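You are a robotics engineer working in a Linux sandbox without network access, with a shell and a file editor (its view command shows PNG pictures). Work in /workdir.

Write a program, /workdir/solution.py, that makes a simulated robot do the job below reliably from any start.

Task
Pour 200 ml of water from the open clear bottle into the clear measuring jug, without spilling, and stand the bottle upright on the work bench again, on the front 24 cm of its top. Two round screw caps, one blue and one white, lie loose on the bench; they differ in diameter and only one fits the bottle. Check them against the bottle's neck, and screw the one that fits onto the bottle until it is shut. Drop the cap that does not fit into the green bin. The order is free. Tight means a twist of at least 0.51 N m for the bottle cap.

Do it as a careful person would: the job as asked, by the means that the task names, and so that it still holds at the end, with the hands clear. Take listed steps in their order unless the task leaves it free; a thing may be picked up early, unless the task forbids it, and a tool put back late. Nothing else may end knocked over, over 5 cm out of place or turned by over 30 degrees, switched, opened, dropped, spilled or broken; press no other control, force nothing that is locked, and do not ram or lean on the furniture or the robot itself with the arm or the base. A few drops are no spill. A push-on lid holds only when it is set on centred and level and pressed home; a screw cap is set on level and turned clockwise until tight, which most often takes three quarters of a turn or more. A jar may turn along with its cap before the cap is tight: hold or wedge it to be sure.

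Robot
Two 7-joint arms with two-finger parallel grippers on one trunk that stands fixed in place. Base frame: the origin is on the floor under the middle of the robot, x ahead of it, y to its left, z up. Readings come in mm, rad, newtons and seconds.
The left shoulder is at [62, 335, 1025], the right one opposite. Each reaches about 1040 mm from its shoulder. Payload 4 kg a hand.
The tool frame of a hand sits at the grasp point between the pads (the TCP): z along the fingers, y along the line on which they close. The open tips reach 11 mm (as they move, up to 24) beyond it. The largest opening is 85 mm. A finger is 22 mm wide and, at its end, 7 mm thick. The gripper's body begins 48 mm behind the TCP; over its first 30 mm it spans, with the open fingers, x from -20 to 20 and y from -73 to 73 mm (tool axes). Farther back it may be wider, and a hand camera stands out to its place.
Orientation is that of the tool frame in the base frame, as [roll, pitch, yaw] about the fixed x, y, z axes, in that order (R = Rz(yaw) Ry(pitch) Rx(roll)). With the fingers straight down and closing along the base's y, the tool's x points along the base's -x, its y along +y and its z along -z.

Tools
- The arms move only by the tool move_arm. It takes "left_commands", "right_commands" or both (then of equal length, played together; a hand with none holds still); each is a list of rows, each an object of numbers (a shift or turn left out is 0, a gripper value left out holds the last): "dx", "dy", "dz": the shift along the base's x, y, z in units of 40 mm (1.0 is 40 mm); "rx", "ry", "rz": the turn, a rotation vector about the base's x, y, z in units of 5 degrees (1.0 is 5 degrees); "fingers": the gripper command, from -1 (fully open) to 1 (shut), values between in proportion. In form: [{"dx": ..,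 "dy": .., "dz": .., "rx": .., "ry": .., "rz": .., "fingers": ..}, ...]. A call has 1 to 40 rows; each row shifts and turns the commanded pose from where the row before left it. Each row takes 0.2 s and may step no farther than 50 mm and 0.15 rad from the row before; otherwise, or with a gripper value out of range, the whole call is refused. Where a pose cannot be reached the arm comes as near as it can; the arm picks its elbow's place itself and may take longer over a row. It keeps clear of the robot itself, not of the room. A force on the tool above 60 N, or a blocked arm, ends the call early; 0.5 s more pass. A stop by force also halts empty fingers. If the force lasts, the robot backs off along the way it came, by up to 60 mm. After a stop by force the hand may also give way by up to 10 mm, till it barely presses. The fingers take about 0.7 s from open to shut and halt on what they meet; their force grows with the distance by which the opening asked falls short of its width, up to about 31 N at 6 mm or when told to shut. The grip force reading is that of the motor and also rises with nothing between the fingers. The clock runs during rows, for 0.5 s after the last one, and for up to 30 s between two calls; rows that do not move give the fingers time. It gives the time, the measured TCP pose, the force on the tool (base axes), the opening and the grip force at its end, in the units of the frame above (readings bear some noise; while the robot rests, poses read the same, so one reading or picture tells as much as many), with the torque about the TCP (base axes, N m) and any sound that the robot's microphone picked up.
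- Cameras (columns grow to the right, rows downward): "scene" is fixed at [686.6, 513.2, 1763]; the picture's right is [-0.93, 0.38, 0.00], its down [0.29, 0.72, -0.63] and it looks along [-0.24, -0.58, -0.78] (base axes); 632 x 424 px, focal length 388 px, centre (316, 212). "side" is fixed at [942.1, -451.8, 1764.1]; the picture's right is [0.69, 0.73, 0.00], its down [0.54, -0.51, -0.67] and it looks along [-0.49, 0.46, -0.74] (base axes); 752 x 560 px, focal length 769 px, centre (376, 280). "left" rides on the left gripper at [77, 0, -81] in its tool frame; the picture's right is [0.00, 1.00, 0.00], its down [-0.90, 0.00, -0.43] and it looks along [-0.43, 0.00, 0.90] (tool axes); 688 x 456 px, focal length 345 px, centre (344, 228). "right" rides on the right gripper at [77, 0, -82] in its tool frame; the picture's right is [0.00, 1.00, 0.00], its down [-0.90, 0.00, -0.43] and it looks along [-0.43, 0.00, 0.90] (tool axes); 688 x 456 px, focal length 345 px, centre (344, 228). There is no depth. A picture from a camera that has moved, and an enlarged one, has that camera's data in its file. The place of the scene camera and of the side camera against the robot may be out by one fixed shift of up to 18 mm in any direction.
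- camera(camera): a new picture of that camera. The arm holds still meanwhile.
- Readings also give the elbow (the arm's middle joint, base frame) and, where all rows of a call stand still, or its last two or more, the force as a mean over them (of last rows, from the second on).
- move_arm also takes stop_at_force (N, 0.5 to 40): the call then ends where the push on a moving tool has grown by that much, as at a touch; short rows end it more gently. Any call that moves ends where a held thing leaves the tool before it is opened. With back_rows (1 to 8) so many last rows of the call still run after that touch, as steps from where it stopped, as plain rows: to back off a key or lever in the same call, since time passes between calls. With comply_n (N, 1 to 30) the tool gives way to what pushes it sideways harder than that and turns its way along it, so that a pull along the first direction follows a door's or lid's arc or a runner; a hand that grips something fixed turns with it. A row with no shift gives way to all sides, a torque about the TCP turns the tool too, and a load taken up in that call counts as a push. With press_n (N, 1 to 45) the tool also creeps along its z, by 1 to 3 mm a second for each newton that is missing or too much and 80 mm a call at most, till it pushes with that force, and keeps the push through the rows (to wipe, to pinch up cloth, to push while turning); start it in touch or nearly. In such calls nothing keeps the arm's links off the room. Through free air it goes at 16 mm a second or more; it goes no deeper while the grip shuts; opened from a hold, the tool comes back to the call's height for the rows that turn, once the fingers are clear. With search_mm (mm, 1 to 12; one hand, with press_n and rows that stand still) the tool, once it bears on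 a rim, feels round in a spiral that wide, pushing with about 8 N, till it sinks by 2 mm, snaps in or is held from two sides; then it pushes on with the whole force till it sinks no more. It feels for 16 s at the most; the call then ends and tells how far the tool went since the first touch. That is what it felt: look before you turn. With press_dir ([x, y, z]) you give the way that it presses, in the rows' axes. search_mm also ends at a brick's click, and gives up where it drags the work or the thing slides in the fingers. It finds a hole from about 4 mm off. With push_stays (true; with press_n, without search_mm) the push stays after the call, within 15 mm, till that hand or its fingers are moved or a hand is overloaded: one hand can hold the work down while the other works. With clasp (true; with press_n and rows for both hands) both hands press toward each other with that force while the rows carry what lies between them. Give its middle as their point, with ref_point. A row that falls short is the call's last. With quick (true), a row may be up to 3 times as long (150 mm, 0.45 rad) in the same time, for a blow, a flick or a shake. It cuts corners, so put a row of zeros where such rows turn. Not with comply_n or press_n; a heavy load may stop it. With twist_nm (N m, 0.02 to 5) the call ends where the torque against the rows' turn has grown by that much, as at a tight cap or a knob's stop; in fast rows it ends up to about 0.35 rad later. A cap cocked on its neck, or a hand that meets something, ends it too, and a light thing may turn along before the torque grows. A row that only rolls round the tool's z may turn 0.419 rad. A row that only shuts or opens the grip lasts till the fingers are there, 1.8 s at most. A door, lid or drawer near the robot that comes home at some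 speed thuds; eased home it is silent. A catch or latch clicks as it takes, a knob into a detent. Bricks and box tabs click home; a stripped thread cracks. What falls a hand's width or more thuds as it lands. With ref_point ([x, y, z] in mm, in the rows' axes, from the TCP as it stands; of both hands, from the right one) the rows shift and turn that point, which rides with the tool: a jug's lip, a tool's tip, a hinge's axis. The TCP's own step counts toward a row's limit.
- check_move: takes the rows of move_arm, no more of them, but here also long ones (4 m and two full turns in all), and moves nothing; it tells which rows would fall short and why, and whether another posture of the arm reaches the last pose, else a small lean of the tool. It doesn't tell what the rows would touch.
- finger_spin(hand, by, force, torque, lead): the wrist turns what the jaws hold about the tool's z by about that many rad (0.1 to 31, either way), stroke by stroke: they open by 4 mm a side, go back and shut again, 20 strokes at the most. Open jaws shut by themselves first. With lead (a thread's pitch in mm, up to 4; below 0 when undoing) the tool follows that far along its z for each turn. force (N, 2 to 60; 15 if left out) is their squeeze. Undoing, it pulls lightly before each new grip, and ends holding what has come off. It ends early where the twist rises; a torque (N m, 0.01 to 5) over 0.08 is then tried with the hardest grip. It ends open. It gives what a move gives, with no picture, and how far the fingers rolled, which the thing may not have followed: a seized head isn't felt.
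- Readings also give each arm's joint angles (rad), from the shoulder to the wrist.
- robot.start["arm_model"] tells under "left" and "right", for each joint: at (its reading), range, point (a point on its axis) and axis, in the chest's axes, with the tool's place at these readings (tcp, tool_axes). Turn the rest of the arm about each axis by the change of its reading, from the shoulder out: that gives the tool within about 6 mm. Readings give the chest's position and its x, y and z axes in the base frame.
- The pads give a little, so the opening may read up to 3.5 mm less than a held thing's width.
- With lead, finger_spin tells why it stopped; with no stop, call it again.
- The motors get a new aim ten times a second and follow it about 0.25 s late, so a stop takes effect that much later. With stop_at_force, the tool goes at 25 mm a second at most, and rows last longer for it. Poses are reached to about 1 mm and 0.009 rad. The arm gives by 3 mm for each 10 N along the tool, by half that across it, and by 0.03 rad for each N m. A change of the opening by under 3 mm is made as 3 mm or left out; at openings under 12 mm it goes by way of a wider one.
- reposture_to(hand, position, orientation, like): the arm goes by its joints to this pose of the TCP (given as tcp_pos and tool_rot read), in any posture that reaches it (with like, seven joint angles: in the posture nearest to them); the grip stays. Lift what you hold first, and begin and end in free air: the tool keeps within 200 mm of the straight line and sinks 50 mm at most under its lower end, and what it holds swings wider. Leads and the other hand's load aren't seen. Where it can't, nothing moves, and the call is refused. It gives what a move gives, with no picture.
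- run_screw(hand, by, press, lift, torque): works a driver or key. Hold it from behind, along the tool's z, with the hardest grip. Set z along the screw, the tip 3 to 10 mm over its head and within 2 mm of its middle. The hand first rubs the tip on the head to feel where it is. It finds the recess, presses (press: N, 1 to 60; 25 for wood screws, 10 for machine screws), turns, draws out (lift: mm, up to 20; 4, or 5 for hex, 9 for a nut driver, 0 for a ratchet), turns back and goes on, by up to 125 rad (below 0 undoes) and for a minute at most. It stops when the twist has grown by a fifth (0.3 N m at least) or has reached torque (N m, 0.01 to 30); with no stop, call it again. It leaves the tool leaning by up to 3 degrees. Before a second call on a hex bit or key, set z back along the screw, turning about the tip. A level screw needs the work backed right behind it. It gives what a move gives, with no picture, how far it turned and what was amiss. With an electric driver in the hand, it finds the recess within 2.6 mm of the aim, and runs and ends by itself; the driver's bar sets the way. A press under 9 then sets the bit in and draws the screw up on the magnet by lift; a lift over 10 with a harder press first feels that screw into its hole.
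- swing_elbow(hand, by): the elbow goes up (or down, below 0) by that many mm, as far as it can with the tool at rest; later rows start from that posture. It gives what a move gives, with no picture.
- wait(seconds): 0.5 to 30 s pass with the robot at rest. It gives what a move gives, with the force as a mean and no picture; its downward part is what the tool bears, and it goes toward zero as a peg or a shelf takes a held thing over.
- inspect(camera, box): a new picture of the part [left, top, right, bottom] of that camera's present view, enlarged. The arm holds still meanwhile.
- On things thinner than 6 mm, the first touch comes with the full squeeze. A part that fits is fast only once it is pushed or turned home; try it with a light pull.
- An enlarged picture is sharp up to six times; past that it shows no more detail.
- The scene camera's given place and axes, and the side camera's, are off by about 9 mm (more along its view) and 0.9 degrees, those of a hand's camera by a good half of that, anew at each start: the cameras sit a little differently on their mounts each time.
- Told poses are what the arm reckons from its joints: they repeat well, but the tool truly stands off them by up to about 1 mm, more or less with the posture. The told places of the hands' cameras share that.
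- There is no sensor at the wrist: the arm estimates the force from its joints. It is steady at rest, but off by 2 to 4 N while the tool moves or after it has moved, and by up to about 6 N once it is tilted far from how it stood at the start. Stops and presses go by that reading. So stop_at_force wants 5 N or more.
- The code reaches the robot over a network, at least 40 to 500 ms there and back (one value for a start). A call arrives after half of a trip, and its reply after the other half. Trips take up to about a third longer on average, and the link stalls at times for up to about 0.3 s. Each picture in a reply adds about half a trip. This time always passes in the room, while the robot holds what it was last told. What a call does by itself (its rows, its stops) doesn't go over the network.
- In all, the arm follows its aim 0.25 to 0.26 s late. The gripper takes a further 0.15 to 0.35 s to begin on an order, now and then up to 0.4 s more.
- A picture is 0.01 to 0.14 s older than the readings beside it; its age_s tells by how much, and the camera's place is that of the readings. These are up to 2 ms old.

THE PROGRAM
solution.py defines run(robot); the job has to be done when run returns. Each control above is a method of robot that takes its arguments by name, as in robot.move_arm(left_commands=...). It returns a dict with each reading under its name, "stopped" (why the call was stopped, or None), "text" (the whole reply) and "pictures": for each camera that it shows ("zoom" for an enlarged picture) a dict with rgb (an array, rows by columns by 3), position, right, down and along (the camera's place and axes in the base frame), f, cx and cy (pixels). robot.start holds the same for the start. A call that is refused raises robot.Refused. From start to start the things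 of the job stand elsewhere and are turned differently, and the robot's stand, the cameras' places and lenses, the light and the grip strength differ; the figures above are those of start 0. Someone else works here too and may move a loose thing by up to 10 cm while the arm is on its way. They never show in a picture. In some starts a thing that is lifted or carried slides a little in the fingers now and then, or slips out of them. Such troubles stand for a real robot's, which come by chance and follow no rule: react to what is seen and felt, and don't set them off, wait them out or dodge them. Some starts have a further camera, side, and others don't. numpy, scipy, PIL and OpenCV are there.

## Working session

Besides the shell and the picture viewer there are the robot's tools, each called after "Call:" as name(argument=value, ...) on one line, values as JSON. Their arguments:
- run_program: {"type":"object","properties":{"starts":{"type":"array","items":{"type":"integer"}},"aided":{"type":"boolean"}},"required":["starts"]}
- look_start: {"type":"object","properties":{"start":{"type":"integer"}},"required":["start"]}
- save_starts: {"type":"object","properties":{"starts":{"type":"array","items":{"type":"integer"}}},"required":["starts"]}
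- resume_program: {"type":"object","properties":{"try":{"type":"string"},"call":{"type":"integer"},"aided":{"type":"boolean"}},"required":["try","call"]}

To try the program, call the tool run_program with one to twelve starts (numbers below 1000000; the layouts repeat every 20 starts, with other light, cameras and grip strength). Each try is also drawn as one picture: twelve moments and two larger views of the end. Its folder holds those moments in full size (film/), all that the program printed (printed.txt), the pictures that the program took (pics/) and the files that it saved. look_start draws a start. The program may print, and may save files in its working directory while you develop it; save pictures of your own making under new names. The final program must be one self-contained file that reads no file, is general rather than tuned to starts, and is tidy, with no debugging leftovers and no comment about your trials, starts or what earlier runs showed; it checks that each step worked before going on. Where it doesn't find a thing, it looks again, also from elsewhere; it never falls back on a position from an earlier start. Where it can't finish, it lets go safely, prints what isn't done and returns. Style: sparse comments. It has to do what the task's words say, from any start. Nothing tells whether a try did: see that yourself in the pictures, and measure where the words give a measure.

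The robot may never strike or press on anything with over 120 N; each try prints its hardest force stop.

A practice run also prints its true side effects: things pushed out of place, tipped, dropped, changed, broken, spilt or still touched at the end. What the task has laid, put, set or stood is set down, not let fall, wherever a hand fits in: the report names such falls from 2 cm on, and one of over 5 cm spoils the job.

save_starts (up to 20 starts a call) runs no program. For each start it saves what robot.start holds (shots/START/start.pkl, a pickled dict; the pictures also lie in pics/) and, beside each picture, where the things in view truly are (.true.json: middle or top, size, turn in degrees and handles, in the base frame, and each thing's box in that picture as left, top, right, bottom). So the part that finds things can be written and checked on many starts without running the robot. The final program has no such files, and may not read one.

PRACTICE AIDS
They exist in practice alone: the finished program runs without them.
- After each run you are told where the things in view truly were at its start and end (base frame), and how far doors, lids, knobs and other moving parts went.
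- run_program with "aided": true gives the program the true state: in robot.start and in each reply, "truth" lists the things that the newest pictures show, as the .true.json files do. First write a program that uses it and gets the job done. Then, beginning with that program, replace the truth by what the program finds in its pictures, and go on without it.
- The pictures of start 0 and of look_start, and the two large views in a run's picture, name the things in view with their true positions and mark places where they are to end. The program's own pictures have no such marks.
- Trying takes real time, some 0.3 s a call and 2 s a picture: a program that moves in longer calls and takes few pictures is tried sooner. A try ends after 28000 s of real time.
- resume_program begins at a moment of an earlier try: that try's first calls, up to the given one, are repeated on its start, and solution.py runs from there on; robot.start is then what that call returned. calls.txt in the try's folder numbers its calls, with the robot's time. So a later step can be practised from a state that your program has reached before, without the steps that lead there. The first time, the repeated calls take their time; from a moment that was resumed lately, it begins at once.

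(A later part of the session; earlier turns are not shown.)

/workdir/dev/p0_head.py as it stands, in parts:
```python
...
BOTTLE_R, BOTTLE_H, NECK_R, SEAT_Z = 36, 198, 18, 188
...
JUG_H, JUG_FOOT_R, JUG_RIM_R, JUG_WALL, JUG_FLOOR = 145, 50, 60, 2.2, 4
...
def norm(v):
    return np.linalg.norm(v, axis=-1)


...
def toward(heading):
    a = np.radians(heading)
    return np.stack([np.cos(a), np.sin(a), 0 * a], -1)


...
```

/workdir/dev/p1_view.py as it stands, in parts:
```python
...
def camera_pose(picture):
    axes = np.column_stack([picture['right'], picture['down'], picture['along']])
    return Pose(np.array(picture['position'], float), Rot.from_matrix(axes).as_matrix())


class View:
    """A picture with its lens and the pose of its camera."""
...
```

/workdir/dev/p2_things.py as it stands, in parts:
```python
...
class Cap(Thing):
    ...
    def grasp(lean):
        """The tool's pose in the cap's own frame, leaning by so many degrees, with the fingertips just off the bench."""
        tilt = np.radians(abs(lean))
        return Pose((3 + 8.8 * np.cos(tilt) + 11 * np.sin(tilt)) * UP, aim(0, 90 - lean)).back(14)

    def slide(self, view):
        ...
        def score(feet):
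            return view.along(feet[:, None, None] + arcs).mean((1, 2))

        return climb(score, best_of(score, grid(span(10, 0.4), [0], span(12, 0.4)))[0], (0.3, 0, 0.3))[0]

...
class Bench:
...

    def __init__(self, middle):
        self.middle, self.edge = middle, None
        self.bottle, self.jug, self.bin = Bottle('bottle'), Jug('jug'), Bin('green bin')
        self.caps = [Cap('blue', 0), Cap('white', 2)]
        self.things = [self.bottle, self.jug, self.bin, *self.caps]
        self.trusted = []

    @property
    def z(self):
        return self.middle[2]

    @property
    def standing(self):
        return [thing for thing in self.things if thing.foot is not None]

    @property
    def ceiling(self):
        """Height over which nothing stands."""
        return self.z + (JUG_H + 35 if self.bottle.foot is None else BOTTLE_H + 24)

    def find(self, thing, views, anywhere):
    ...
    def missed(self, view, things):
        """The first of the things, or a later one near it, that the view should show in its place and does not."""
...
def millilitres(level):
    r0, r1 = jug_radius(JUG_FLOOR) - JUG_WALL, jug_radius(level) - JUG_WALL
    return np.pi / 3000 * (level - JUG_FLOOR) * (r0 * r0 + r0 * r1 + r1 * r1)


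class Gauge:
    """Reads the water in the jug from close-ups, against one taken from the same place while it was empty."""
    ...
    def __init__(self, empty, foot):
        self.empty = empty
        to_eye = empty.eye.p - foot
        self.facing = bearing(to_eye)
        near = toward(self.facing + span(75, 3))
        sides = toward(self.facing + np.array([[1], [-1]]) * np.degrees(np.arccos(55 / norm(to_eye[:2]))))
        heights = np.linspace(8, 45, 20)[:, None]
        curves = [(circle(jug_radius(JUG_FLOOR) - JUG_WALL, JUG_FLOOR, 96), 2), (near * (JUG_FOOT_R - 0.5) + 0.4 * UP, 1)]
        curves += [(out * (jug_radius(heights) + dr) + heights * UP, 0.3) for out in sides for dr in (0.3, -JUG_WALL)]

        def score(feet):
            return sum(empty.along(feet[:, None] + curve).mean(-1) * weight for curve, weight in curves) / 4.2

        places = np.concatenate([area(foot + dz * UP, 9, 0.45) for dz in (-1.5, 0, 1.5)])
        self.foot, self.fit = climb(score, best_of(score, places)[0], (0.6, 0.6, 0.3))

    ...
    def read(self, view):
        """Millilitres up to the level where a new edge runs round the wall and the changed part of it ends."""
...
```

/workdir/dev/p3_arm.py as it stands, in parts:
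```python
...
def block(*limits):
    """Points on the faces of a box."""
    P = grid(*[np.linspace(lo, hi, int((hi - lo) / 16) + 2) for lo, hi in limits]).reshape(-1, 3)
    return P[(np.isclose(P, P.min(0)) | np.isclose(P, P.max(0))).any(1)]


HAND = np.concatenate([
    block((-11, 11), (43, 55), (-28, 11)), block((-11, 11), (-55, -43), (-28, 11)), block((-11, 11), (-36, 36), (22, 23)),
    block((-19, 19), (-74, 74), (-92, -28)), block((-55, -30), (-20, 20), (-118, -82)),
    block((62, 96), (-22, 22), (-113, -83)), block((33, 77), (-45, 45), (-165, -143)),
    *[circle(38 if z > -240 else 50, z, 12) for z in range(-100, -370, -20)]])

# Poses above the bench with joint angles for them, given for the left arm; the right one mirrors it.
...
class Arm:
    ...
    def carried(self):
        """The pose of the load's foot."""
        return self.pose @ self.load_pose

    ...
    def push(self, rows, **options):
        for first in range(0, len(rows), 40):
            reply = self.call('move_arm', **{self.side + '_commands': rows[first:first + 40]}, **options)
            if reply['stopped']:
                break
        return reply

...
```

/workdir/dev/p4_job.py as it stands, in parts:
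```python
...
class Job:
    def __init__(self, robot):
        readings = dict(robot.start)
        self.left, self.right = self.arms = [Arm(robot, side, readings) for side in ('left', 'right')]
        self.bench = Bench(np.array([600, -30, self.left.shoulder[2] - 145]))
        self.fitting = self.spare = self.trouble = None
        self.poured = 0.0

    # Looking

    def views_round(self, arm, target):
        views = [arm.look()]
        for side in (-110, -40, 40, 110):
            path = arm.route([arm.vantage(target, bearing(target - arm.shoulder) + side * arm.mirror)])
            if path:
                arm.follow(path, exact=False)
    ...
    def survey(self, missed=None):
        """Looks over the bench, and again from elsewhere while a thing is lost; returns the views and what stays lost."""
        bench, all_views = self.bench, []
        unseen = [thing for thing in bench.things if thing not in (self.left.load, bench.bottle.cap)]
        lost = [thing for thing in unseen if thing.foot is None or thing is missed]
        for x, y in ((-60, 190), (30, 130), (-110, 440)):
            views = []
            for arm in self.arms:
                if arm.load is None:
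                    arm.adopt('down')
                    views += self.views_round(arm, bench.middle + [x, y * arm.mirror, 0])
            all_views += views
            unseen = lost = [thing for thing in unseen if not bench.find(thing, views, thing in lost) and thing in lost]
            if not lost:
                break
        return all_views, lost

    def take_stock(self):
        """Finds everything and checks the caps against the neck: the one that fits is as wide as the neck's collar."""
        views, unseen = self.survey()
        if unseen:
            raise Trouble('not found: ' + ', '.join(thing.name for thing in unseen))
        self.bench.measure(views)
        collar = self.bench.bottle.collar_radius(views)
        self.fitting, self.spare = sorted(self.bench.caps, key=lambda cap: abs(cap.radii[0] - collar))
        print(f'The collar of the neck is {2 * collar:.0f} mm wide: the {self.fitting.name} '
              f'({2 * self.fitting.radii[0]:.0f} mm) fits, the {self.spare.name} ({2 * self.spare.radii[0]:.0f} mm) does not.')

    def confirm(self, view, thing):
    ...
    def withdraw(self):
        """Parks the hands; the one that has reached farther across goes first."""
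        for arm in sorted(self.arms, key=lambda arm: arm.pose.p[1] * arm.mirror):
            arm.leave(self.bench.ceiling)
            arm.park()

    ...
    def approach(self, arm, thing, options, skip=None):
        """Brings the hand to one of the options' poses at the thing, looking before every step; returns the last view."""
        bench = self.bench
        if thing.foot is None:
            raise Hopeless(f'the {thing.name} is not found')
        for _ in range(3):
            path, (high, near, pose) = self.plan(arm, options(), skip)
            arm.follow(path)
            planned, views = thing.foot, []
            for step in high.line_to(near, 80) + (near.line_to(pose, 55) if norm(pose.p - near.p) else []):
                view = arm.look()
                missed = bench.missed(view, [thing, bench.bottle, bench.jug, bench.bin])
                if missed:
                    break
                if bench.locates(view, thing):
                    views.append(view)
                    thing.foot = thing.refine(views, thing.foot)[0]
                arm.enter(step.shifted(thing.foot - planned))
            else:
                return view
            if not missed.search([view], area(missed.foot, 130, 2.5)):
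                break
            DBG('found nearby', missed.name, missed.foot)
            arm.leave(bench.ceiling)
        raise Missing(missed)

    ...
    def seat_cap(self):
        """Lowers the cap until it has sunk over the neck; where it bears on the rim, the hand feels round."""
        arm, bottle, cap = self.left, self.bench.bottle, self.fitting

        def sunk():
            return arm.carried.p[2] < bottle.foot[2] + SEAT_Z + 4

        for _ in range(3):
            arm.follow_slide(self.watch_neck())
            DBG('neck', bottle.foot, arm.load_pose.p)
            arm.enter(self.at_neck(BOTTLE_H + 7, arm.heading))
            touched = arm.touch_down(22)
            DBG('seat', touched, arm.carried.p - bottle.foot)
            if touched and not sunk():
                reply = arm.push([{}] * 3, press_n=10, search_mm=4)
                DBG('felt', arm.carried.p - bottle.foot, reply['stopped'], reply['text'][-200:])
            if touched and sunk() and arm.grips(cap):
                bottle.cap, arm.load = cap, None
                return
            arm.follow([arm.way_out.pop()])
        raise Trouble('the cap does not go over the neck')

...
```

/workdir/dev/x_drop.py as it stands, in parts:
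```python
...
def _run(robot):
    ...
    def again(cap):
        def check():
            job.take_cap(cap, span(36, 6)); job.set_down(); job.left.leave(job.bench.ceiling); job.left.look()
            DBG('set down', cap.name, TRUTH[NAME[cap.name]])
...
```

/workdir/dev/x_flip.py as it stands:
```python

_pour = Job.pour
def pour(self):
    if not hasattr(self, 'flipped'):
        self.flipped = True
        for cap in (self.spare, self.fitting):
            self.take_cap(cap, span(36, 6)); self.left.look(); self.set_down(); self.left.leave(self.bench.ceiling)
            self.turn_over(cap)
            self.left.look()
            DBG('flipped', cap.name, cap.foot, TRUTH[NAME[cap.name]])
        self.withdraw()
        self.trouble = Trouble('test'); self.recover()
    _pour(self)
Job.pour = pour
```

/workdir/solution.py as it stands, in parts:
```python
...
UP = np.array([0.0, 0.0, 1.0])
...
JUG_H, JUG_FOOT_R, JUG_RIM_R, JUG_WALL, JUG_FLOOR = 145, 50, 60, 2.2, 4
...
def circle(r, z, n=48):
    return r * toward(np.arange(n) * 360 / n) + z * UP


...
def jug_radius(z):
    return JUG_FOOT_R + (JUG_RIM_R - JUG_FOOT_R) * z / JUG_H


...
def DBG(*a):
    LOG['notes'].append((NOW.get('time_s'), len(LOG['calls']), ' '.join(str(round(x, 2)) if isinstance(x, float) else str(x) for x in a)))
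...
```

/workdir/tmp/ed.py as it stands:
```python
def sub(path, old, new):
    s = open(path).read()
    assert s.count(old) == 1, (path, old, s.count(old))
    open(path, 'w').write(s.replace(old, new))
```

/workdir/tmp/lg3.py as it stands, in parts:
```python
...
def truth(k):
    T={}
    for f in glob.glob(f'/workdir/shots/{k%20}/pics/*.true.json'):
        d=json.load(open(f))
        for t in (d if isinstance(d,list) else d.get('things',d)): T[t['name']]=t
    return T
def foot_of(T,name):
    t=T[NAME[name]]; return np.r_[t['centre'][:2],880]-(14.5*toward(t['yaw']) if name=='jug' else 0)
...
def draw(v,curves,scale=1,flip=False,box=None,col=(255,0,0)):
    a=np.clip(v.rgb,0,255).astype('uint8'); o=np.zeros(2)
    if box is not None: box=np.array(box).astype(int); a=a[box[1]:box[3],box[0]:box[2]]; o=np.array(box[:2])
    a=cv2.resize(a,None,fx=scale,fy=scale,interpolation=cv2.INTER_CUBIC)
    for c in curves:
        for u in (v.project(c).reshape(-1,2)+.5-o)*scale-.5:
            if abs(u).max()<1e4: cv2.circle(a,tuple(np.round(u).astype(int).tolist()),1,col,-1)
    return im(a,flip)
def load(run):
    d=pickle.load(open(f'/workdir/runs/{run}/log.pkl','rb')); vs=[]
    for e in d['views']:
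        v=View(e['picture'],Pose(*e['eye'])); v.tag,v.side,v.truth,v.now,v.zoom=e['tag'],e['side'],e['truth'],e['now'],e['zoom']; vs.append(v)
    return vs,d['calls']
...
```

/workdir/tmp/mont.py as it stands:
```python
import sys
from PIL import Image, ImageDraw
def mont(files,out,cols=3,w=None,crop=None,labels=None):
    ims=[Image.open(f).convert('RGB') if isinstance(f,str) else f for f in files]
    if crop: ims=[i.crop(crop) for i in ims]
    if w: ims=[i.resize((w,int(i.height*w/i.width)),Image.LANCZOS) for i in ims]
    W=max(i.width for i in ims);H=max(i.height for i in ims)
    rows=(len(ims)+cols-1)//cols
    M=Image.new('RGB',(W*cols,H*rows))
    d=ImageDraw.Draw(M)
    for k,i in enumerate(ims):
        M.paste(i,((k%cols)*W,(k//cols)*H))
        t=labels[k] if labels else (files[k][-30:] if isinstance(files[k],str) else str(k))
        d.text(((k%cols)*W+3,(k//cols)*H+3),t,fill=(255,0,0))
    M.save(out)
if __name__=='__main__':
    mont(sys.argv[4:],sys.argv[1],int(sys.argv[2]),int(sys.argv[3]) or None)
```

```bash
cd /workdir && mkdir -p old/v4_dev && cp dev/p*.py old/v4_dev/ && cat tmp/ed.py && python3 - <<'E'
import sys, re
sys.path.insert(0, 'tmp')
from ed import sub
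sub('dev/p2_things.py', '''    @property
    def ceiling(self):
        """Height over which nothing stands."""
        return self.z + (JUG_H + 35 if self.bottle.foot is None else BOTTLE_H + 24)

''', '')
s = open('dev/p4_job.py').read()
s = s.replace('self.bench.ceiling', 'self.ceiling').replace('bench.ceiling', 'self.ceiling')
s = s.replace('''        self.poured = 0.0

    # Looking
''', '''        self.poured = 0.0

    @property
    def ceiling(self):
        """Height over which nothing stands."""
        return self.bench.z + (JUG_H + 35 if self.left.load is self.bench.bottle else BOTTLE_H + 24)

    # Looking
''')
open('dev/p4_job.py', 'w').write(s)
for f in ('dev/x_drop.py', 'dev/x_flip.py'):
    s = open(f).read().replace('self.bench.ceiling', 'self.ceiling').replace('job.bench.ceiling', 'job.ceiling')
    open(f, 'w').write(s)
E
grep -n "ceiling" dev/p[0-8]*.py | wc -l; awk 'length > 120 {print FILENAME": "FNR": "length}' dev/p[0-8]*.py; python3 -m pyflakes --version; python3 -m pycodestyle --version; python3 -m vulture --version; ls runs | tail -12; ls runs/018_start20 | head -20
```

```text
def sub(path, old, new):
    s = open(path).read()
    assert s.count(old) == 1, (path, old, s.count(old))
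    open(path, 'w').write(s.replace(old, new))
12
dev/p2_things.py: 163: 121
dev/p2_things.py: 343: 122
dev/p3_arm.py: 12: 122
dev/p4_job.py: 33: 122
dev/p4_job.py: 58: 127
dev/p4_job.py: 96: 122
dev/p4_job.py: 414: 138
dev/p4_job.py: 425: 137
017_start11
017_start17
017_start2
017_start7
018_start20
018_start21
018_start22
018_start24
018_start26
018_start27
018_start28
018_start29
calls.txt
film
film.png
log.pkl
notes.txt
pics
printed.txt
solution.py
python3.13: No module named pyflakes
python3.13: No module named pycodestyle
python3.13: No module named vulture
```

```bash
cd /workdir && python3 - <<'E'
import sys
sys.path.insert(0, 'tmp')
from ed import sub
sub('dev/p2_things.py', '''"""The tool's pose in the cap's own frame, leaning by so many degrees, with the fingertips just off the bench."""''',
    '''"""The tool's pose in the cap's own frame, leaning by so many degrees, the fingertips just off the bench."""''')
sub('dev/p2_things.py', '''        curves = [(circle(jug_radius(JUG_FLOOR) - JUG_WALL, JUG_FLOOR, 96), 2), (near * (JUG_FOOT_R - 0.5) + 0.4 * UP, 1)]
''', '''        curves = [(circle(jug_radius(JUG_FLOOR) - JUG_WALL, JUG_FLOOR, 96), 2),
                  (near * (JUG_FOOT_R - 0.5) + 0.4 * UP, 1)]
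''')
sub('dev/p3_arm.py', '''    block((-11, 11), (43, 55), (-28, 11)), block((-11, 11), (-55, -43), (-28, 11)), block((-11, 11), (-36, 36), (22, 23)),
    block((-19, 19), (-74, 74), (-92, -28)), block((-55, -30), (-20, 20), (-118, -82)),
    block((62, 96), (-22, 22), (-113, -83)), block((33, 77), (-45, 45), (-165, -143)),
    *[circle(38 if z > -240 else 50, z, 12) for z in range(-100, -370, -20)]])''',
'''    block((-11, 11), (43, 55), (-28, 11)), block((-11, 11), (-55, -43), (-28, 11)),
    block((-11, 11), (-36, 36), (22, 23)), block((-19, 19), (-74, 74), (-92, -28)),
    block((-55, -30), (-20, 20), (-118, -82)), block((62, 96), (-22, 22), (-113, -83)),
    block((33, 77), (-45, 45), (-165, -143)),
    *[circle(38 if z > -240 else 50, z, 12) for z in range(-100, -370, -20)]])''')
sub('dev/p4_job.py', '''"""Looks over the bench, and again from elsewhere while a thing is lost; returns the views and what stays lost."""''',
    '''"""Looks over the bench, and from elsewhere while a thing is lost; returns the views and what stays lost."""''')
sub('dev/p4_job.py', '''        print(f'The collar of the neck is {2 * collar:.0f} mm wide: the {self.fitting.name} '
              f'({2 * self.fitting.radii[0]:.0f} mm) fits, the {self.spare.name} ({2 * self.spare.radii[0]:.0f} mm) does not.')
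''', '''        fits, other = (f'{cap.name} ({2 * cap.radii[0]:.0f} mm)' for cap in (self.fitting, self.spare))
        print(f'The collar of the neck is {2 * collar:.0f} mm wide: the {fits} fits, the {other} does not.')
''')
sub('dev/p4_job.py', '''"""Brings the hand to one of the options' poses at the thing, looking before every step; returns the last view."""''',
    '''"""Brings the hand to one of the options' poses at the thing, looking before every step."""''')
sub('dev/p4_job.py', '''            else:
                return view
            if not missed.search''', '''            else:
                return
            if not missed.search''')
sub('dev/p4_job.py', '''                reply = arm.push([{}] * 3, press_n=10, search_mm=4)
                DBG('felt', arm.carried.p - bottle.foot, reply['stopped'], reply['text'][-200:])
''', '''                arm.push([{}] * 3, press_n=10, search_mm=4)
                DBG('felt', arm.carried.p - bottle.foot)
''')
E
grep -n "= self.approach\|return self.approach" dev/p4_job.py
cat > mkfinal.py <<'E'
import ast, glob, re, collections, sys
lines = [l for f in sorted(glob.glob('/workdir/dev/p[0-8]_*.py')) for l in open(f) if not l.lstrip().startswith('DBG(')]
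src = ''.join(lines)
assert 'DBG' not in src
tree = ast.parse(src)
for n, l in enumerate(src.splitlines(), 1):
    if len(l) > 120: print('long', n, len(l))
words = collections.Counter(re.findall(r'[A-Za-z_]\w*', src))
for node in ast.walk(tree):
    if isinstance(node, (ast.FunctionDef, ast.ClassDef)) and words[node.name] < 2: print('unused def', node.name)
    if isinstance(node, ast.FunctionDef):
        stores = {n.id for n in ast.walk(node) if isinstance(n, ast.Name) and isinstance(n.ctx, ast.Store)} | {a.arg for a in node.args.args}
        loads = {n.id for n in ast.walk(node) if isinstance(n, ast.Name) and isinstance(n.ctx, ast.Load)}
        for name in stores - loads - {'_', 'self'}: print('unused local', node.name, name)
for node in tree.body:
    if isinstance(node, ast.Assign):
        for n in ast.walk(node.targets[0]):
            if isinstance(n, ast.Name) and words[n.id] < 2: print('unused global', n.id)
    if isinstance(node, (ast.Import, ast.ImportFrom)):
        for a in node.names:
            if words[a.asname or a.name] < 2: print('unused import', a.name)
open('/workdir/solution.py', 'w').write(src)
print(len(src.splitlines()), 'lines')
E
python3 mkfinal.py && python3 -c "import solution" && grep -n "^ *#" solution.py
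```

```text
unused def __matmul__
1389 lines
20:# Sizes in mm.
122:# ---------------------------------------------------------------- pictures
300:# ---------------------------------------------------------------- the things on the bench
666:# ---------------------------------------------------------------- the arms
681:# Poses above the bench with joint angles for them, given for the left arm; the right one mirrors it.
872:# ---------------------------------------------------------------- the job
887:    # Looking
939:    # Getting to things
1019:    # The bottle and the jug
1145:    # The caps
1335:    # The whole
```

Call:
run_program(starts=[103,105,110,111,113,116,117,118])

```text
start 103: the program ran to its end; ended at 425 s after 240 calls; force stops 0; side effects: none; picture: runs/019_start103/film.png
truly, at the start (base frame, mm): water bottle middle [492.0, 12.0, 979.0], turned 112.0 degrees; measuring jug middle [540.0, -243.0, 952.0], turned 63.0 degrees; bench front edge top [500.0, -100.0, 880.0], turned 180.0 degrees; canister cap middle [480.0, -80.0, 888.0], turned 180.0 degrees; passed bin middle [680.0, 139.0, 910.0], turned -153.0 degrees; bottle cap middle [480.0, 120.0, 888.0], turned 180.0 degrees; green start button middle [695.0, -210.0, 961.0], slid to -0.0 (shut 0.0, open 4.0)
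truly, at the end (base frame, mm): water bottle middle [486.0, 301.0, 979.0], turned 110.0 degrees; measuring jug middle [540.0, -243.0, 952.0], turned 63.0 degrees; bench front edge top [500.0, -100.0, 880.0], turned 180.0 degrees; canister cap middle [680.0, 139.0, 892.0], turned -78.0 degrees; passed bin middle [680.0, 139.0, 910.0], turned -153.0 degrees; bottle cap middle [486.0, 301.0, 1073.0], turned -53.0 degrees; tester power switch middle [697.0, -390.0, 966.0], turned to 0.0 degrees (shut 0.0, open 90.0); green start button middle [695.0, -210.0, 961.0], slid to -0.0 (shut 0.0, open 4.0); rework bin middle [730.0, 335.0, 910.0], turned 180.0 degrees
truly, parts that move: green start button slides from 0 (shut) to 4 (open) mm: -0 at the start, -0 to -0 on the way, -0 at the end; yellow read button slides from 0 (shut) to 4 (open) mm: -0 at the start, -0 to -0 on the way, -0 at the end; tester power switch turns from 0 (shut) to 90 (open) degrees: 0 at the start, 0 to 0 on the way, 0 at the end; tester lid turns from 0 (shut) to 100 (open) degrees: 100 at the start, 100 to 100 on the way, 100 at the end; test probes slides from 0 (shut) to 3 (open) mm: -0 at the start, -0 to -0 on the way, -0 at the end
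The collar of the neck is 42 mm wide: the blue cap (41 mm) fits, the white cap (48 mm) does not.
Poured 200 ml.
The job is done.

start 105: the program ran to its end; ended at 467 s after 232 calls; force stops 0; side effects: none; picture: runs/019_start105/film.png
truly, at the start (base frame, mm): water bottle middle [600.0, -8.0, 979.0], turned -122.0 degrees; measuring jug middle [589.0, -228.0, 952.0], turned 88.0 degrees; bench front edge top [500.0, -50.0, 880.0], turned 180.0 degrees; canister cap middle [480.0, -30.0, 888.0], turned 180.0 degrees; passed bin middle [731.0, 215.0, 910.0], turned -150.0 degrees; bottle cap middle [480.0, 170.0, 888.0], turned 180.0 degrees
truly, at the end (base frame, mm): water bottle middle [485.0, 339.0, 979.0], turned -130.0 degrees; measuring jug middle [589.0, -228.0, 952.0], turned 88.0 degrees; bench front edge top [500.0, -50.0, 880.0], turned 180.0 degrees; canister cap middle [748.0, 225.0, 892.0], turned 161.0 degrees; passed bin middle [731.0, 215.0, 910.0], turned -150.0 degrees; bottle cap middle [485.0, 339.0, 1073.0], turned -61.0 degrees; tester power switch middle [697.0, -340.0, 966.0], turned to 0.0 degrees (shut 0.0, open 90.0); green start button middle [695.0, -160.0, 961.0], slid to -0.0 (shut 0.0, open 4.0); rework bin middle [730.0, 385.0, 910.0], turned 180.0 degrees
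truly, parts that move: yellow read button slides from 0 (shut) to 4 (open) mm: -0 at the start, -0 to -0 on the way, -0 at the end; green start button slides from 0 (shut) to 4 (open) mm: -0 at the start, -0 to -0 on the way, -0 at the end; tester power switch turns from 0 (shut) to 90 (open) degrees: 0 at the start, 0 to 0 on the way, 0 at the end; tester lid turns from 0 (shut) to 100 (open) degrees: 100 at the start, 100 to 100 on the way, 100 at the end; test probes slides from 0 (shut) to 3 (open) mm: -0 at the start, -0 to -0 on the way, -0 at the end
The collar of the neck is 41 mm wide: the blue cap (41 mm) fits, the white cap (48 mm) does not.
Poured 205 ml.
The job is done.

start 110: the program ran to its end; ended at 450 s after 231 calls; force stops 0; side effects: none; picture: runs/019_start110/film.png
truly, at the start (base frame, mm): water bottle middle [524.0, -120.0, 979.0], turned 114.0 degrees; measuring jug middle [511.0, -298.0, 952.0], turned -149.0 degrees; bench front edge top [450.0, -150.0, 880.0], turned 180.0 degrees; canister cap middle [430.0, -130.0, 888.0], turned 180.0 degrees; passed bin middle [649.0, 117.0, 910.0], turned -147.0 degrees; bottle cap middle [430.0, 70.0, 888.0], turned 180.0 degrees; green start button middle [645.0, -260.0, 961.0], slid to -0.0 (shut 0.0, open 4.0)
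truly, at the end (base frame, mm): water bottle middle [432.0, 264.0, 979.0], turned 96.0 degrees; measuring jug middle [511.0, -298.0, 952.0], turned -149.0 degrees; bench front edge top [450.0, -150.0, 880.0], turned 180.0 degrees; canister cap middle [648.0, 115.0, 892.0], turned 168.0 degrees; passed bin middle [649.0, 117.0, 910.0], turned -147.0 degrees; bottle cap middle [432.0, 264.0, 1074.0], turned -56.0 degrees; tester power switch middle [647.0, -440.0, 966.0], turned to 0.0 degrees (shut 0.0, open 90.0); green start button middle [645.0, -260.0, 961.0], slid to -0.0 (shut 0.0, open 4.0); rework bin middle [680.0, 285.0, 910.0], turned 180.0 degrees; circuit board middle [680.0, 510.0, 889.0], turned -98.0 degrees
truly, parts that move: green start button slides from 0 (shut) to 4 (open) mm: -0 at the start, -0 to -0 on the way, -0 at the end; yellow read button slides from 0 (shut) to 4 (open) mm: -0 at the start, -0 to -0 on the way, -0 at the end; tester power switch turns from 0 (shut) to 90 (open) degrees: 0 at the start, 0 to 0 on the way, 0 at the end; test probes slides from 0 (shut) to 3 (open) mm: -0 at the start, -0 to -0 on the way, -0 at the end; tester lid turns from 0 (shut) to 100 (open) degrees: 100 at the start, 100 to 100 on the way, 100 at the end
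The collar of the neck is 41 mm wide: the blue cap (41 mm) fits, the white cap (48 mm) does not.
Poured 203 ml.
The job is done.

start 111: the program ran to its end; ended at 498 s after 234 calls; force stops 0; side effects: none; picture: runs/019_start111/film.png
truly, at the start (base frame, mm): water bottle middle [564.0, -97.0, 979.0], turned 173.0 degrees; measuring jug middle [562.0, -393.0, 952.0], turned 131.0 degrees; bench front edge top [500.0, -150.0, 880.0], turned 180.0 degrees; canister cap middle [480.0, -130.0, 888.0], turned 180.0 degrees; passed bin middle [730.0, 150.0, 910.0], turned 180.0 degrees; bottle cap middle [480.0, 70.0, 888.0], turned 180.0 degrees
truly, at the end (base frame, mm): water bottle middle [486.0, 260.0, 979.0], turned 159.0 degrees; measuring jug middle [562.0, -393.0, 952.0], turned 131.0 degrees; bench front edge top [500.0, -150.0, 880.0], turned 180.0 degrees; canister cap middle [752.0, 147.0, 892.0], turned 138.0 degrees; passed bin middle [730.0, 150.0, 910.0], turned 180.0 degrees; bottle cap middle [486.0, 260.0, 1073.0], turned -55.0 degrees; tester power switch middle [697.0, -440.0, 966.0], turned to 0.0 degrees (shut 0.0, open 90.0); green start button middle [695.0, -260.0, 961.0], slid to -0.0 (shut 0.0, open 4.0)
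truly, parts that move: yellow read button slides from 0 (shut) to 4 (open) mm: -0 at the start, -0 to -0 on the way, -0 at the end; green start button slides from 0 (shut) to 4 (open) mm: -0 at the start, -0 to -0 on the way, -0 at the end; tester power switch turns from 0 (shut) to 90 (open) degrees: 0 at the start, 0 to 0 on the way, 0 at the end; tester lid turns from 0 (shut) to 100 (open) degrees: 100 at the start, 100 to 100 on the way, 100 at the end; test probes slides from 0 (shut) to 3 (open) mm: -0 at the start, -0 to -0 on the way, -0 at the end
The collar of the neck is 41 mm wide: the blue cap (41 mm) fits, the white cap (48 mm) does not.
Poured 208 ml.
The job is done.

start 113: the program ran to its end; ended at 430 s after 236 calls; force stops 0; side effects: none; picture: runs/019_start113/film.png
truly, at the start (base frame, mm): water bottle middle [536.0, 73.0, 979.0], turned -93.0 degrees; measuring jug middle [518.0, -191.0, 952.0], turned 25.0 degrees; bench front edge top [450.0, -50.0, 880.0], turned 180.0 degrees; canister cap middle [430.0, -30.0, 888.0], turned 180.0 degrees; passed bin middle [680.0, 250.0, 910.0], turned 180.0 degrees; bottle cap middle [430.0, 170.0, 888.0], turned 180.0 degrees; green start button middle [645.0, -160.0, 961.0], slid to -0.0 (shut 0.0, open 4.0)
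truly, at the end (base frame, mm): water bottle middle [436.0, 341.0, 979.0], turned -100.0 degrees; measuring jug middle [518.0, -191.0, 952.0], turned 25.0 degrees; bench front edge top [450.0, -50.0, 880.0], turned 180.0 degrees; canister cap middle [681.0, 250.0, 892.0], turned 127.0 degrees; passed bin middle [680.0, 250.0, 910.0], turned 180.0 degrees; bottle cap middle [436.0, 341.0, 1073.0], turned -50.0 degrees; tester power switch middle [647.0, -340.0, 966.0], turned to 0.0 degrees (shut 0.0, open 90.0); green start button middle [645.0, -160.0, 961.0], slid to -0.0 (shut 0.0, open 4.0); rework bin middle [680.0, 385.0, 910.0], turned 180.0 degrees; test probes middle [792.0, -247.0, 960.0], slid to -0.0 (shut 0.0, open 3.0); circuit board middle [667.0, -599.0, 918.0], turned 179.0 degrees
truly, parts that move: green start button slides from 0 (shut) to 4 (open) mm: -0 at the start, -0 to -0 on the way, -0 at the end; yellow read button slides from 0 (shut) to 4 (open) mm: -0 at the start, -0 to -0 on the way, -0 at the end; tester power switch turns from 0 (shut) to 90 (open) degrees: 0 at the start, 0 to 0 on the way, 0 at the end; tester lid turns from 0 (shut) to 100 (open) degrees: 100 at the start, 100 to 100 on the way, 100 at the end; test probes slides from 0 (shut) to 3 (open) mm: -0 at the start, -0 to -0 on the way, -0 at the end
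The collar of the neck is 42 mm wide: the blue cap (41 mm) fits, the white cap (48 mm) does not.
Poured 201 ml.
The job is done.

start 116: the program ran to its end; ended at 459 s after 234 calls; force stops 0; side effects: none; picture: runs/019_start116/film.png
truly, at the start (base frame, mm): water bottle middle [566.0, -26.0, 979.0], turned 22.0 degrees; measuring jug middle [566.0, -296.0, 952.0], turned -159.0 degrees; bench front edge top [500.0, -100.0, 880.0], turned 180.0 degrees; canister cap middle [480.0, -80.0, 888.0], turned 180.0 degrees; passed bin middle [786.0, 170.0, 910.0], turned 177.0 degrees; bottle cap middle [480.0, 120.0, 888.0], turned 180.0 degrees; green start button middle [695.0, -210.0, 961.0], slid to -0.0 (shut 0.0, open 4.0)
truly, at the end (base frame, mm): water bottle middle [489.0, 301.0, 979.0], turned 8.0 degrees; measuring jug middle [566.0, -296.0, 952.0], turned -159.0 degrees; bench front edge top [500.0, -100.0, 880.0], turned 180.0 degrees; canister cap middle [799.0, 167.0, 892.0], turned -75.0 degrees; passed bin middle [786.0, 170.0, 910.0], turned 177.0 degrees; bottle cap middle [489.0, 301.0, 1073.0], turned -53.0 degrees; tester power switch middle [697.0, -390.0, 966.0], turned to 0.0 degrees (shut 0.0, open 90.0); green start button middle [695.0, -210.0, 961.0], slid to -0.0 (shut 0.0, open 4.0); rework bin middle [730.0, 335.0, 910.0], turned 180.0 degrees; test probes middle [842.0, -297.0, 960.0], slid to -0.0 (shut 0.0, open 3.0)
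truly, parts that move: green start button slides from 0 (shut) to 4 (open) mm: -0 at the start, -0 to -0 on the way, -0 at the end; yellow read button slides from 0 (shut) to 4 (open) mm: -0 at the start, -0 to -0 on the way, -0 at the end; tester power switch turns from 0 (shut) to 90 (open) degrees: 0 at the start, 0 to 0 on the way, 0 at the end; tester lid turns from 0 (shut) to 100 (open) degrees: 100 at the start, 100 to 100 on the way, 100 at the end; test probes slides from 0 (shut) to 3 (open) mm: -0 at the start, -0 to -0 on the way, -0 at the end
The collar of the neck is 42 mm wide: the blue cap (41 mm) fits, the white cap (48 mm) does not.
Poured 202 ml.
The job is done.

start 117: the program ran to its end; ended at 399 s after 244 calls; force stops 0; side effects: none; picture: runs/019_start117/film.png
truly, at the start (base frame, mm): water bottle middle [546.0, -45.0, 979.0], turned -94.0 degrees; measuring jug middle [562.0, -341.0, 952.0], turned -13.0 degrees; bench front edge top [500.0, -150.0, 880.0], turned 180.0 degrees; canister cap middle [480.0, -130.0, 888.0], turned 180.0 degrees; passed bin middle [633.0, 107.0, 910.0], turned 21.0 degrees; bottle cap middle [480.0, 70.0, 888.0], turned 180.0 degrees
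truly, at the end (base frame, mm): water bottle middle [485.0, 261.0, 979.0], turned -96.0 degrees; measuring jug middle [562.0, -341.0, 952.0], turned -13.0 degrees; bench front edge top [500.0, -150.0, 880.0], turned 180.0 degrees; canister cap middle [632.0, 106.0, 892.0], turned 162.0 degrees; passed bin middle [633.0, 107.0, 910.0], turned 21.0 degrees; bottle cap middle [485.0, 261.0, 1074.0], turned -50.0 degrees; tester power switch middle [697.0, -440.0, 966.0], turned to 0.0 degrees (shut 0.0, open 90.0); green start button middle [695.0, -260.0, 961.0], slid to -0.0 (shut 0.0, open 4.0)
truly, parts that move: yellow read button slides from 0 (shut) to 4 (open) mm: -0 at the start, -0 to -0 on the way, -0 at the end; green start button slides from 0 (shut) to 4 (open) mm: -0 at the start, -0 to -0 on the way, -0 at the end; tester power switch turns from 0 (shut) to 90 (open) degrees: 0 at the start, 0 to 0 on the way, 0 at the end; tester lid turns from 0 (shut) to 100 (open) degrees: 100 at the start, 100 to 100 on the way, 100 at the end; test probes slides from 0 (shut) to 3 (open) mm: -0 at the start, -0 to -0 on the way, -0 at the end
The collar of the neck is 42 mm wide: the blue cap (41 mm) fits, the white cap (48 mm) does not.
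Poured 198 ml.
The job is done.

start 118: the program ran to its end; ended at 405 s after 241 calls; force stops 0; side effects: none; picture: runs/019_start118/film.png
truly, at the start (base frame, mm): water bottle middle [561.0, -7.0, 979.0], turned -79.0 degrees; measuring jug middle [557.0, -264.0, 952.0], turned -10.0 degrees; bench front edge top [500.0, -50.0, 880.0], turned 180.0 degrees; canister cap middle [480.0, -30.0, 888.0], turned 180.0 degrees; passed bin middle [674.0, 174.0, 910.0], turned 32.0 degrees; bottle cap middle [480.0, 170.0, 888.0], turned 180.0 degrees; green start button middle [695.0, -160.0, 961.0], slid to -0.0 (shut 0.0, open 4.0)
truly, at the end (base frame, mm): water bottle middle [486.0, 336.0, 979.0], turned -100.0 degrees; measuring jug middle [557.0, -264.0, 952.0], turned -10.0 degrees; bench front edge top [500.0, -50.0, 880.0], turned 180.0 degrees; canister cap middle [674.0, 171.0, 892.0], turned 161.0 degrees; passed bin middle [674.0, 174.0, 910.0], turned 32.0 degrees; bottle cap middle [486.0, 336.0, 1073.0], turned -62.0 degrees; tester power switch middle [697.0, -340.0, 966.0], turned to 0.0 degrees (shut 0.0, open 90.0); green start button middle [695.0, -160.0, 961.0], slid to -0.0 (shut 0.0, open 4.0); rework bin middle [730.0, 385.0, 910.0], turned 180.0 degrees
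truly, parts that move: green start button slides from 0 (shut) to 4 (open) mm: -0 at the start, -0 to -0 on the way, -0 at the end; yellow read button slides from 0 (shut) to 4 (open) mm: -0 at the start, -0 to -0 on the way, -0 at the end; tester power switch turns from 0 (shut) to 90 (open) degrees: 0 at the start, 0 to 0 on the way, 0 at the end; tester lid turns from 0 (shut) to 100 (open) degrees: 100 at the start, 100 to 100 on the way, 100 at the end; test probes slides from 0 (shut) to 3 (open) mm: -0 at the start, -0 to -0 on the way, -0 at the end
The collar of the neck is 41 mm wide: the blue cap (41 mm) fits, the white cap (48 mm) does not.
Poured 199 ml.
The job is done.
```

```bash
cd /workdir && cp solution.py old/final_v1.py && ls runs/019_start103/pics | grep -i zoom | tail -3; ls runs/019_start103/pics | wc -l; grep -n "finger_spin" runs/019_start103/calls.txt | cut -c1-400; cat tmp/a9.py; cat runs/019_start103/pics/$(ls runs/019_start103/pics | grep -i zoom | grep json | tail -1)
```

```text
133_zoom.png
137_zoom.json
137_zoom.png
132
190:190 334.2 s finger_spin
191:191 347.4 s finger_spin
from lg3 import *
import re
ims=[]
for run in ('018_start27','018_start22','018_start20','018_start28'):
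    vs,calls=load(run); z=[v for v in vs if v.zoom]
    foot=np.array([float(x) for x in re.search(r'gauge \[([^\]]*)\]',open(f'runs/{run}/notes.txt').read()).group(1).split()])
    L=np.arange(4,80,.05); ml=millilitres(L)
    cs=[foot+circle(jug_radius(np.interp(m,ml,L))-d,np.interp(m,ml,L),40) for m,d in ((125,0),(200,JUG_WALL),(250,0))]
    ims.append(draw(z[-1],cs,1,flip=True,col=(0,0,255)))
mont(ims,'tmp/m1.png',2)
{"position": [355.5, -463.1, 971.2], "right": [-0.7651, 0.6439, 0.002], "down": [0.1968, 0.231, 0.9529], "along": [0.6132, 0.7294, -0.3034], "f": 1367.3, "cx": 324.2, "cy": 190.3, "age_s": 0.101}
```

View /workdir/runs/019_start111/film.png

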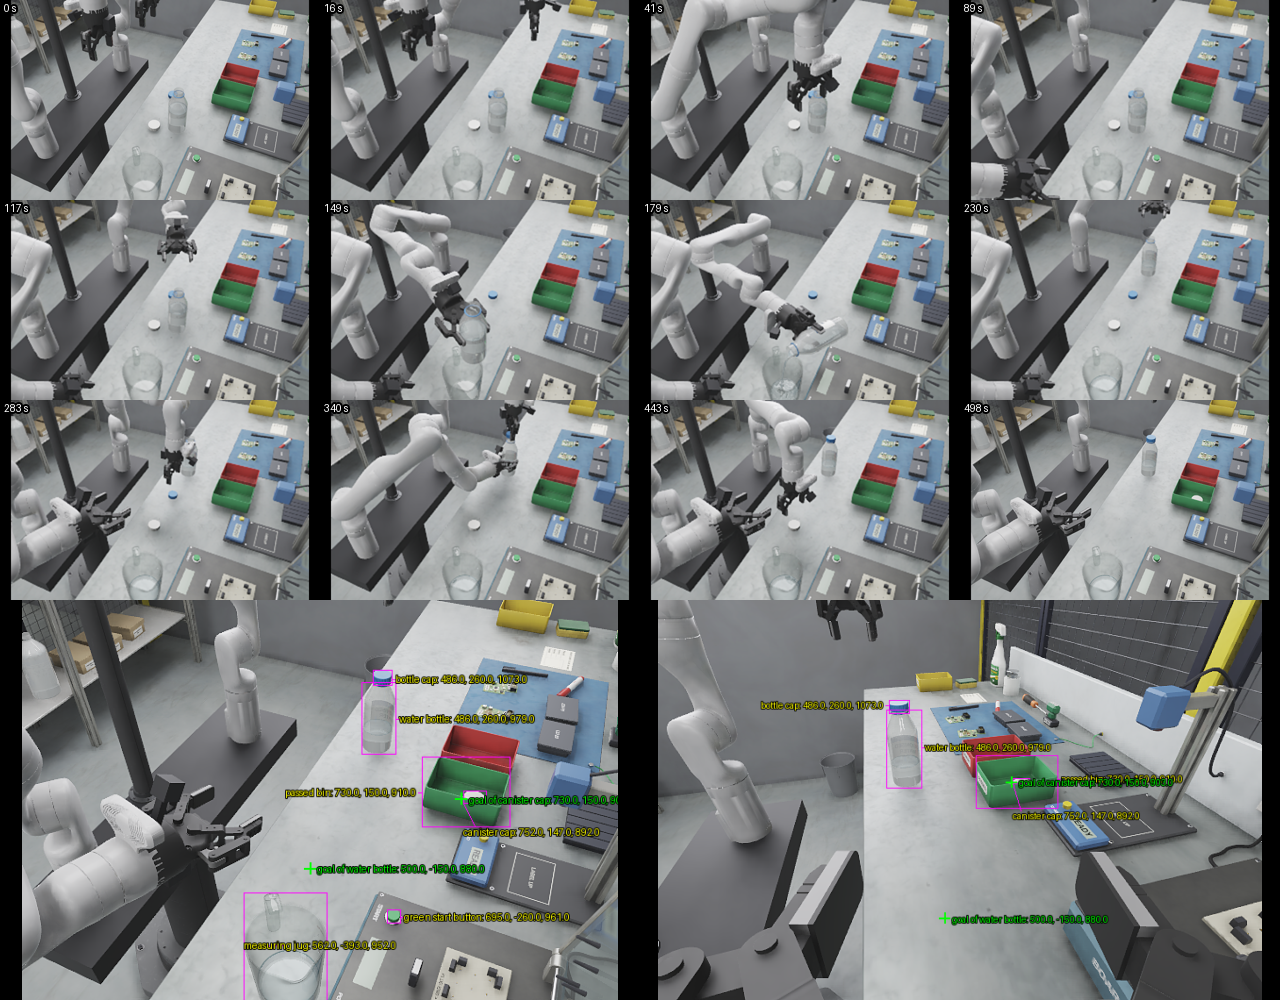

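```bash
cd /workdir && python3 - <<'E'
import json, glob
seen=set()
for f in sorted(glob.glob('shots/*/pics/*.true.json')):
    d=json.load(open(f))
    things = d if isinstance(d, list) else d.get('things', d)
    for t in things:
        if isinstance(t, dict) and 'front' in t.get('name',''):
            k=str({a:b for a,b in t.items() if a!='box'})
            if k not in seen: seen.add(k); print(k)
E
sed -n 1,40p tmp/lg3.py
```

```text
{'name': 'bench front edge', 'top': [500.0, -100.0, 880.0], 'size': [230.0, 2000.0], 'yaw': 180.0}
{'name': 'bench front edge', 'top': [550.0, -150.0, 880.0], 'size': [230.0, 2000.0], 'yaw': 180.0}
{'name': 'bench front edge', 'top': [450.0, -150.0, 880.0], 'size': [230.0, 2000.0], 'yaw': -180.0}
{'name': 'bench front edge', 'top': [500.0, -150.0, 880.0], 'size': [230.0, 2000.0], 'yaw': 180.0}
{'name': 'bench front edge', 'top': [500.0, -50.0, 880.0], 'size': [230.0, 2000.0], 'yaw': 180.0}
{'name': 'bench front edge', 'top': [450.0, -50.0, 880.0], 'size': [230.0, 2000.0], 'yaw': 180.0}
{'name': 'bench front edge', 'top': [550.0, -100.0, 880.0], 'size': [230.0, 2000.0], 'yaw': 180.0}
import pickle,sys,glob,time,os,json
sys.path.insert(0,'/workdir/tmp')
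from mont import mont
from PIL import Image
for f in sorted(glob.glob('/workdir/dev/p[0-8]_*.py')): exec(compile(open(f).read(),f,'exec'))
np.set_printoptions(precision=2,suppress=True,linewidth=220)
NAME={'bottle':'water bottle','jug':'measuring jug','green bin':'passed bin','blue cap':'bottle cap','white cap':'canister cap'}
def truth(k):
    T={}
    for f in glob.glob(f'/workdir/shots/{k%20}/pics/*.true.json'):
        d=json.load(open(f))
        for t in (d if isinstance(d,list) else d.get('things',d)): T[t['name']]=t
    return T
def foot_of(T,name):
    t=T[NAME[name]]; return np.r_[t['centre'][:2],880]-(14.5*toward(t['yaw']) if name=='jug' else 0)
def im(v,flip=False):
    a=v.rgb if hasattr(v,'rgb') else v
    return Image.fromarray(np.ascontiguousarray(np.clip(a[::-1,::-1] if flip else a,0,255).astype('uint8')))
def draw(v,curves,scale=1,flip=False,box=None,col=(255,0,0)):
    a=np.clip(v.rgb,0,255).astype('uint8'); o=np.zeros(2)
    if box is not None: box=np.array(box).astype(int); a=a[box[1]:box[3],box[0]:box[2]]; o=np.array(box[:2])
    a=cv2.resize(a,None,fx=scale,fy=scale,interpolation=cv2.INTER_CUBIC)
    for c in curves:
        for u in (v.project(c).reshape(-1,2)+.5-o)*scale-.5:
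            if abs(u).max()<1e4: cv2.circle(a,tuple(np.round(u).astype(int).tolist()),1,col,-1)
    return im(a,flip)
def load(run):
    d=pickle.load(open(f'/workdir/runs/{run}/log.pkl','rb')); vs=[]
    for e in d['views']:
        v=View(e['picture'],Pose(*e['eye'])); v.tag,v.side,v.truth,v.now,v.zoom=e['tag'],e['side'],e['truth'],e['now'],e['zoom']; vs.append(v)
    return vs,d['calls']
def tool(now,s): return Pose(np.array(now[s+'_tcp_pos']),Rot.from_euler('xyz',now[s+'_tool_rot']).as_matrix())
```

```bash
cd /workdir && cat > tmp/chk.py <<'E'
"""chk.py RUN [start:x,y,yaw ...]: last close-up of the jug with circles at 125, 200 and 250 ml."""
from lg3 import *
def pic(f):
    d=json.load(open(f.replace('.png','.json'))); d['rgb']=np.array(Image.open(f).convert('RGB')); return View(d,camera_pose(d))
moved={int(a.split(':')[0]):[float(x) for x in a.split(':')[1].split(',')] for a in sys.argv[2:]}
ims=[]
for run in sorted(glob.glob(f'/workdir/runs/{sys.argv[1]}_start*'), key=lambda r:int(r.split('start')[1])):
    k=int(run.split('start')[1]); z=sorted(glob.glob(run+'/pics/*zoom.png'), key=lambda f:int(os.path.basename(f).split('_')[0]))
    if not z: print(k,'no close-up'); continue
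    last=pic(z[-1]); first=next(v for v in map(pic,z) if norm(v.eye.p-last.eye.p)<1 and abs(v.f-last.f)<1)
    foot=foot_of(truth(k),'jug') if k not in moved else np.r_[moved[k][:2],880]-14.5*toward(moved[k][2])
    g=max((Gauge(first,foot+dz*UP) for dz in (-9,-6,-3,0,3,6,9)),key=lambda g:g.fit)
    L=np.arange(4,80,.05); ml=millilitres(L)
    cs=[g.foot+circle(jug_radius(np.interp(m,ml,L))-d,np.interp(m,ml,L),28) for m,d in ((125,0),(200,JUG_WALL),(250,0))]
    print(k,round(g.fit,2),g.foot-foot,round(g.read(last)),open(run+'/printed.txt').read().splitlines()[1:])
    a=np.array(draw(last,cs,1,flip=True,col=(0,0,255))); cv2.putText(a,str(k),(5,25),0,.9,(255,255,0),2); ims.append(Image.fromarray(a))
mont(ims,'/workdir/tmp/m1.png',3)
E
cd tmp && python3 chk.py 019
```

```text
103 0.57 [-4.97  3.49 -8.81] 210 ['Poured 200 ml.', 'The job is done.']
105 0.64 [-2.55 -5.85  2.4 ] 203 ['Poured 205 ml.', 'The job is done.']
110 0.45 [-4.09  9.62  0.22] 201 ['Poured 203 ml.', 'The job is done.']
111 0.59 [-1.57  5.78 -2.96] 208 ['Poured 208 ml.', 'The job is done.']
113 0.62 [ 5.79 -2.81 -0.7 ] 204 ['Poured 201 ml.', 'The job is done.']
116 0.43 [ 4.37  2.78 -5.5 ] 201 ['Poured 202 ml.', 'The job is done.']
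117 0.47 [ 1.94  2.54 -7.69] 200 ['Poured 198 ml.', 'The job is done.']
118 0.54 [ 5.5 -0.7 -2. ] 199 ['Poured 199 ml.', 'The job is done.']
```

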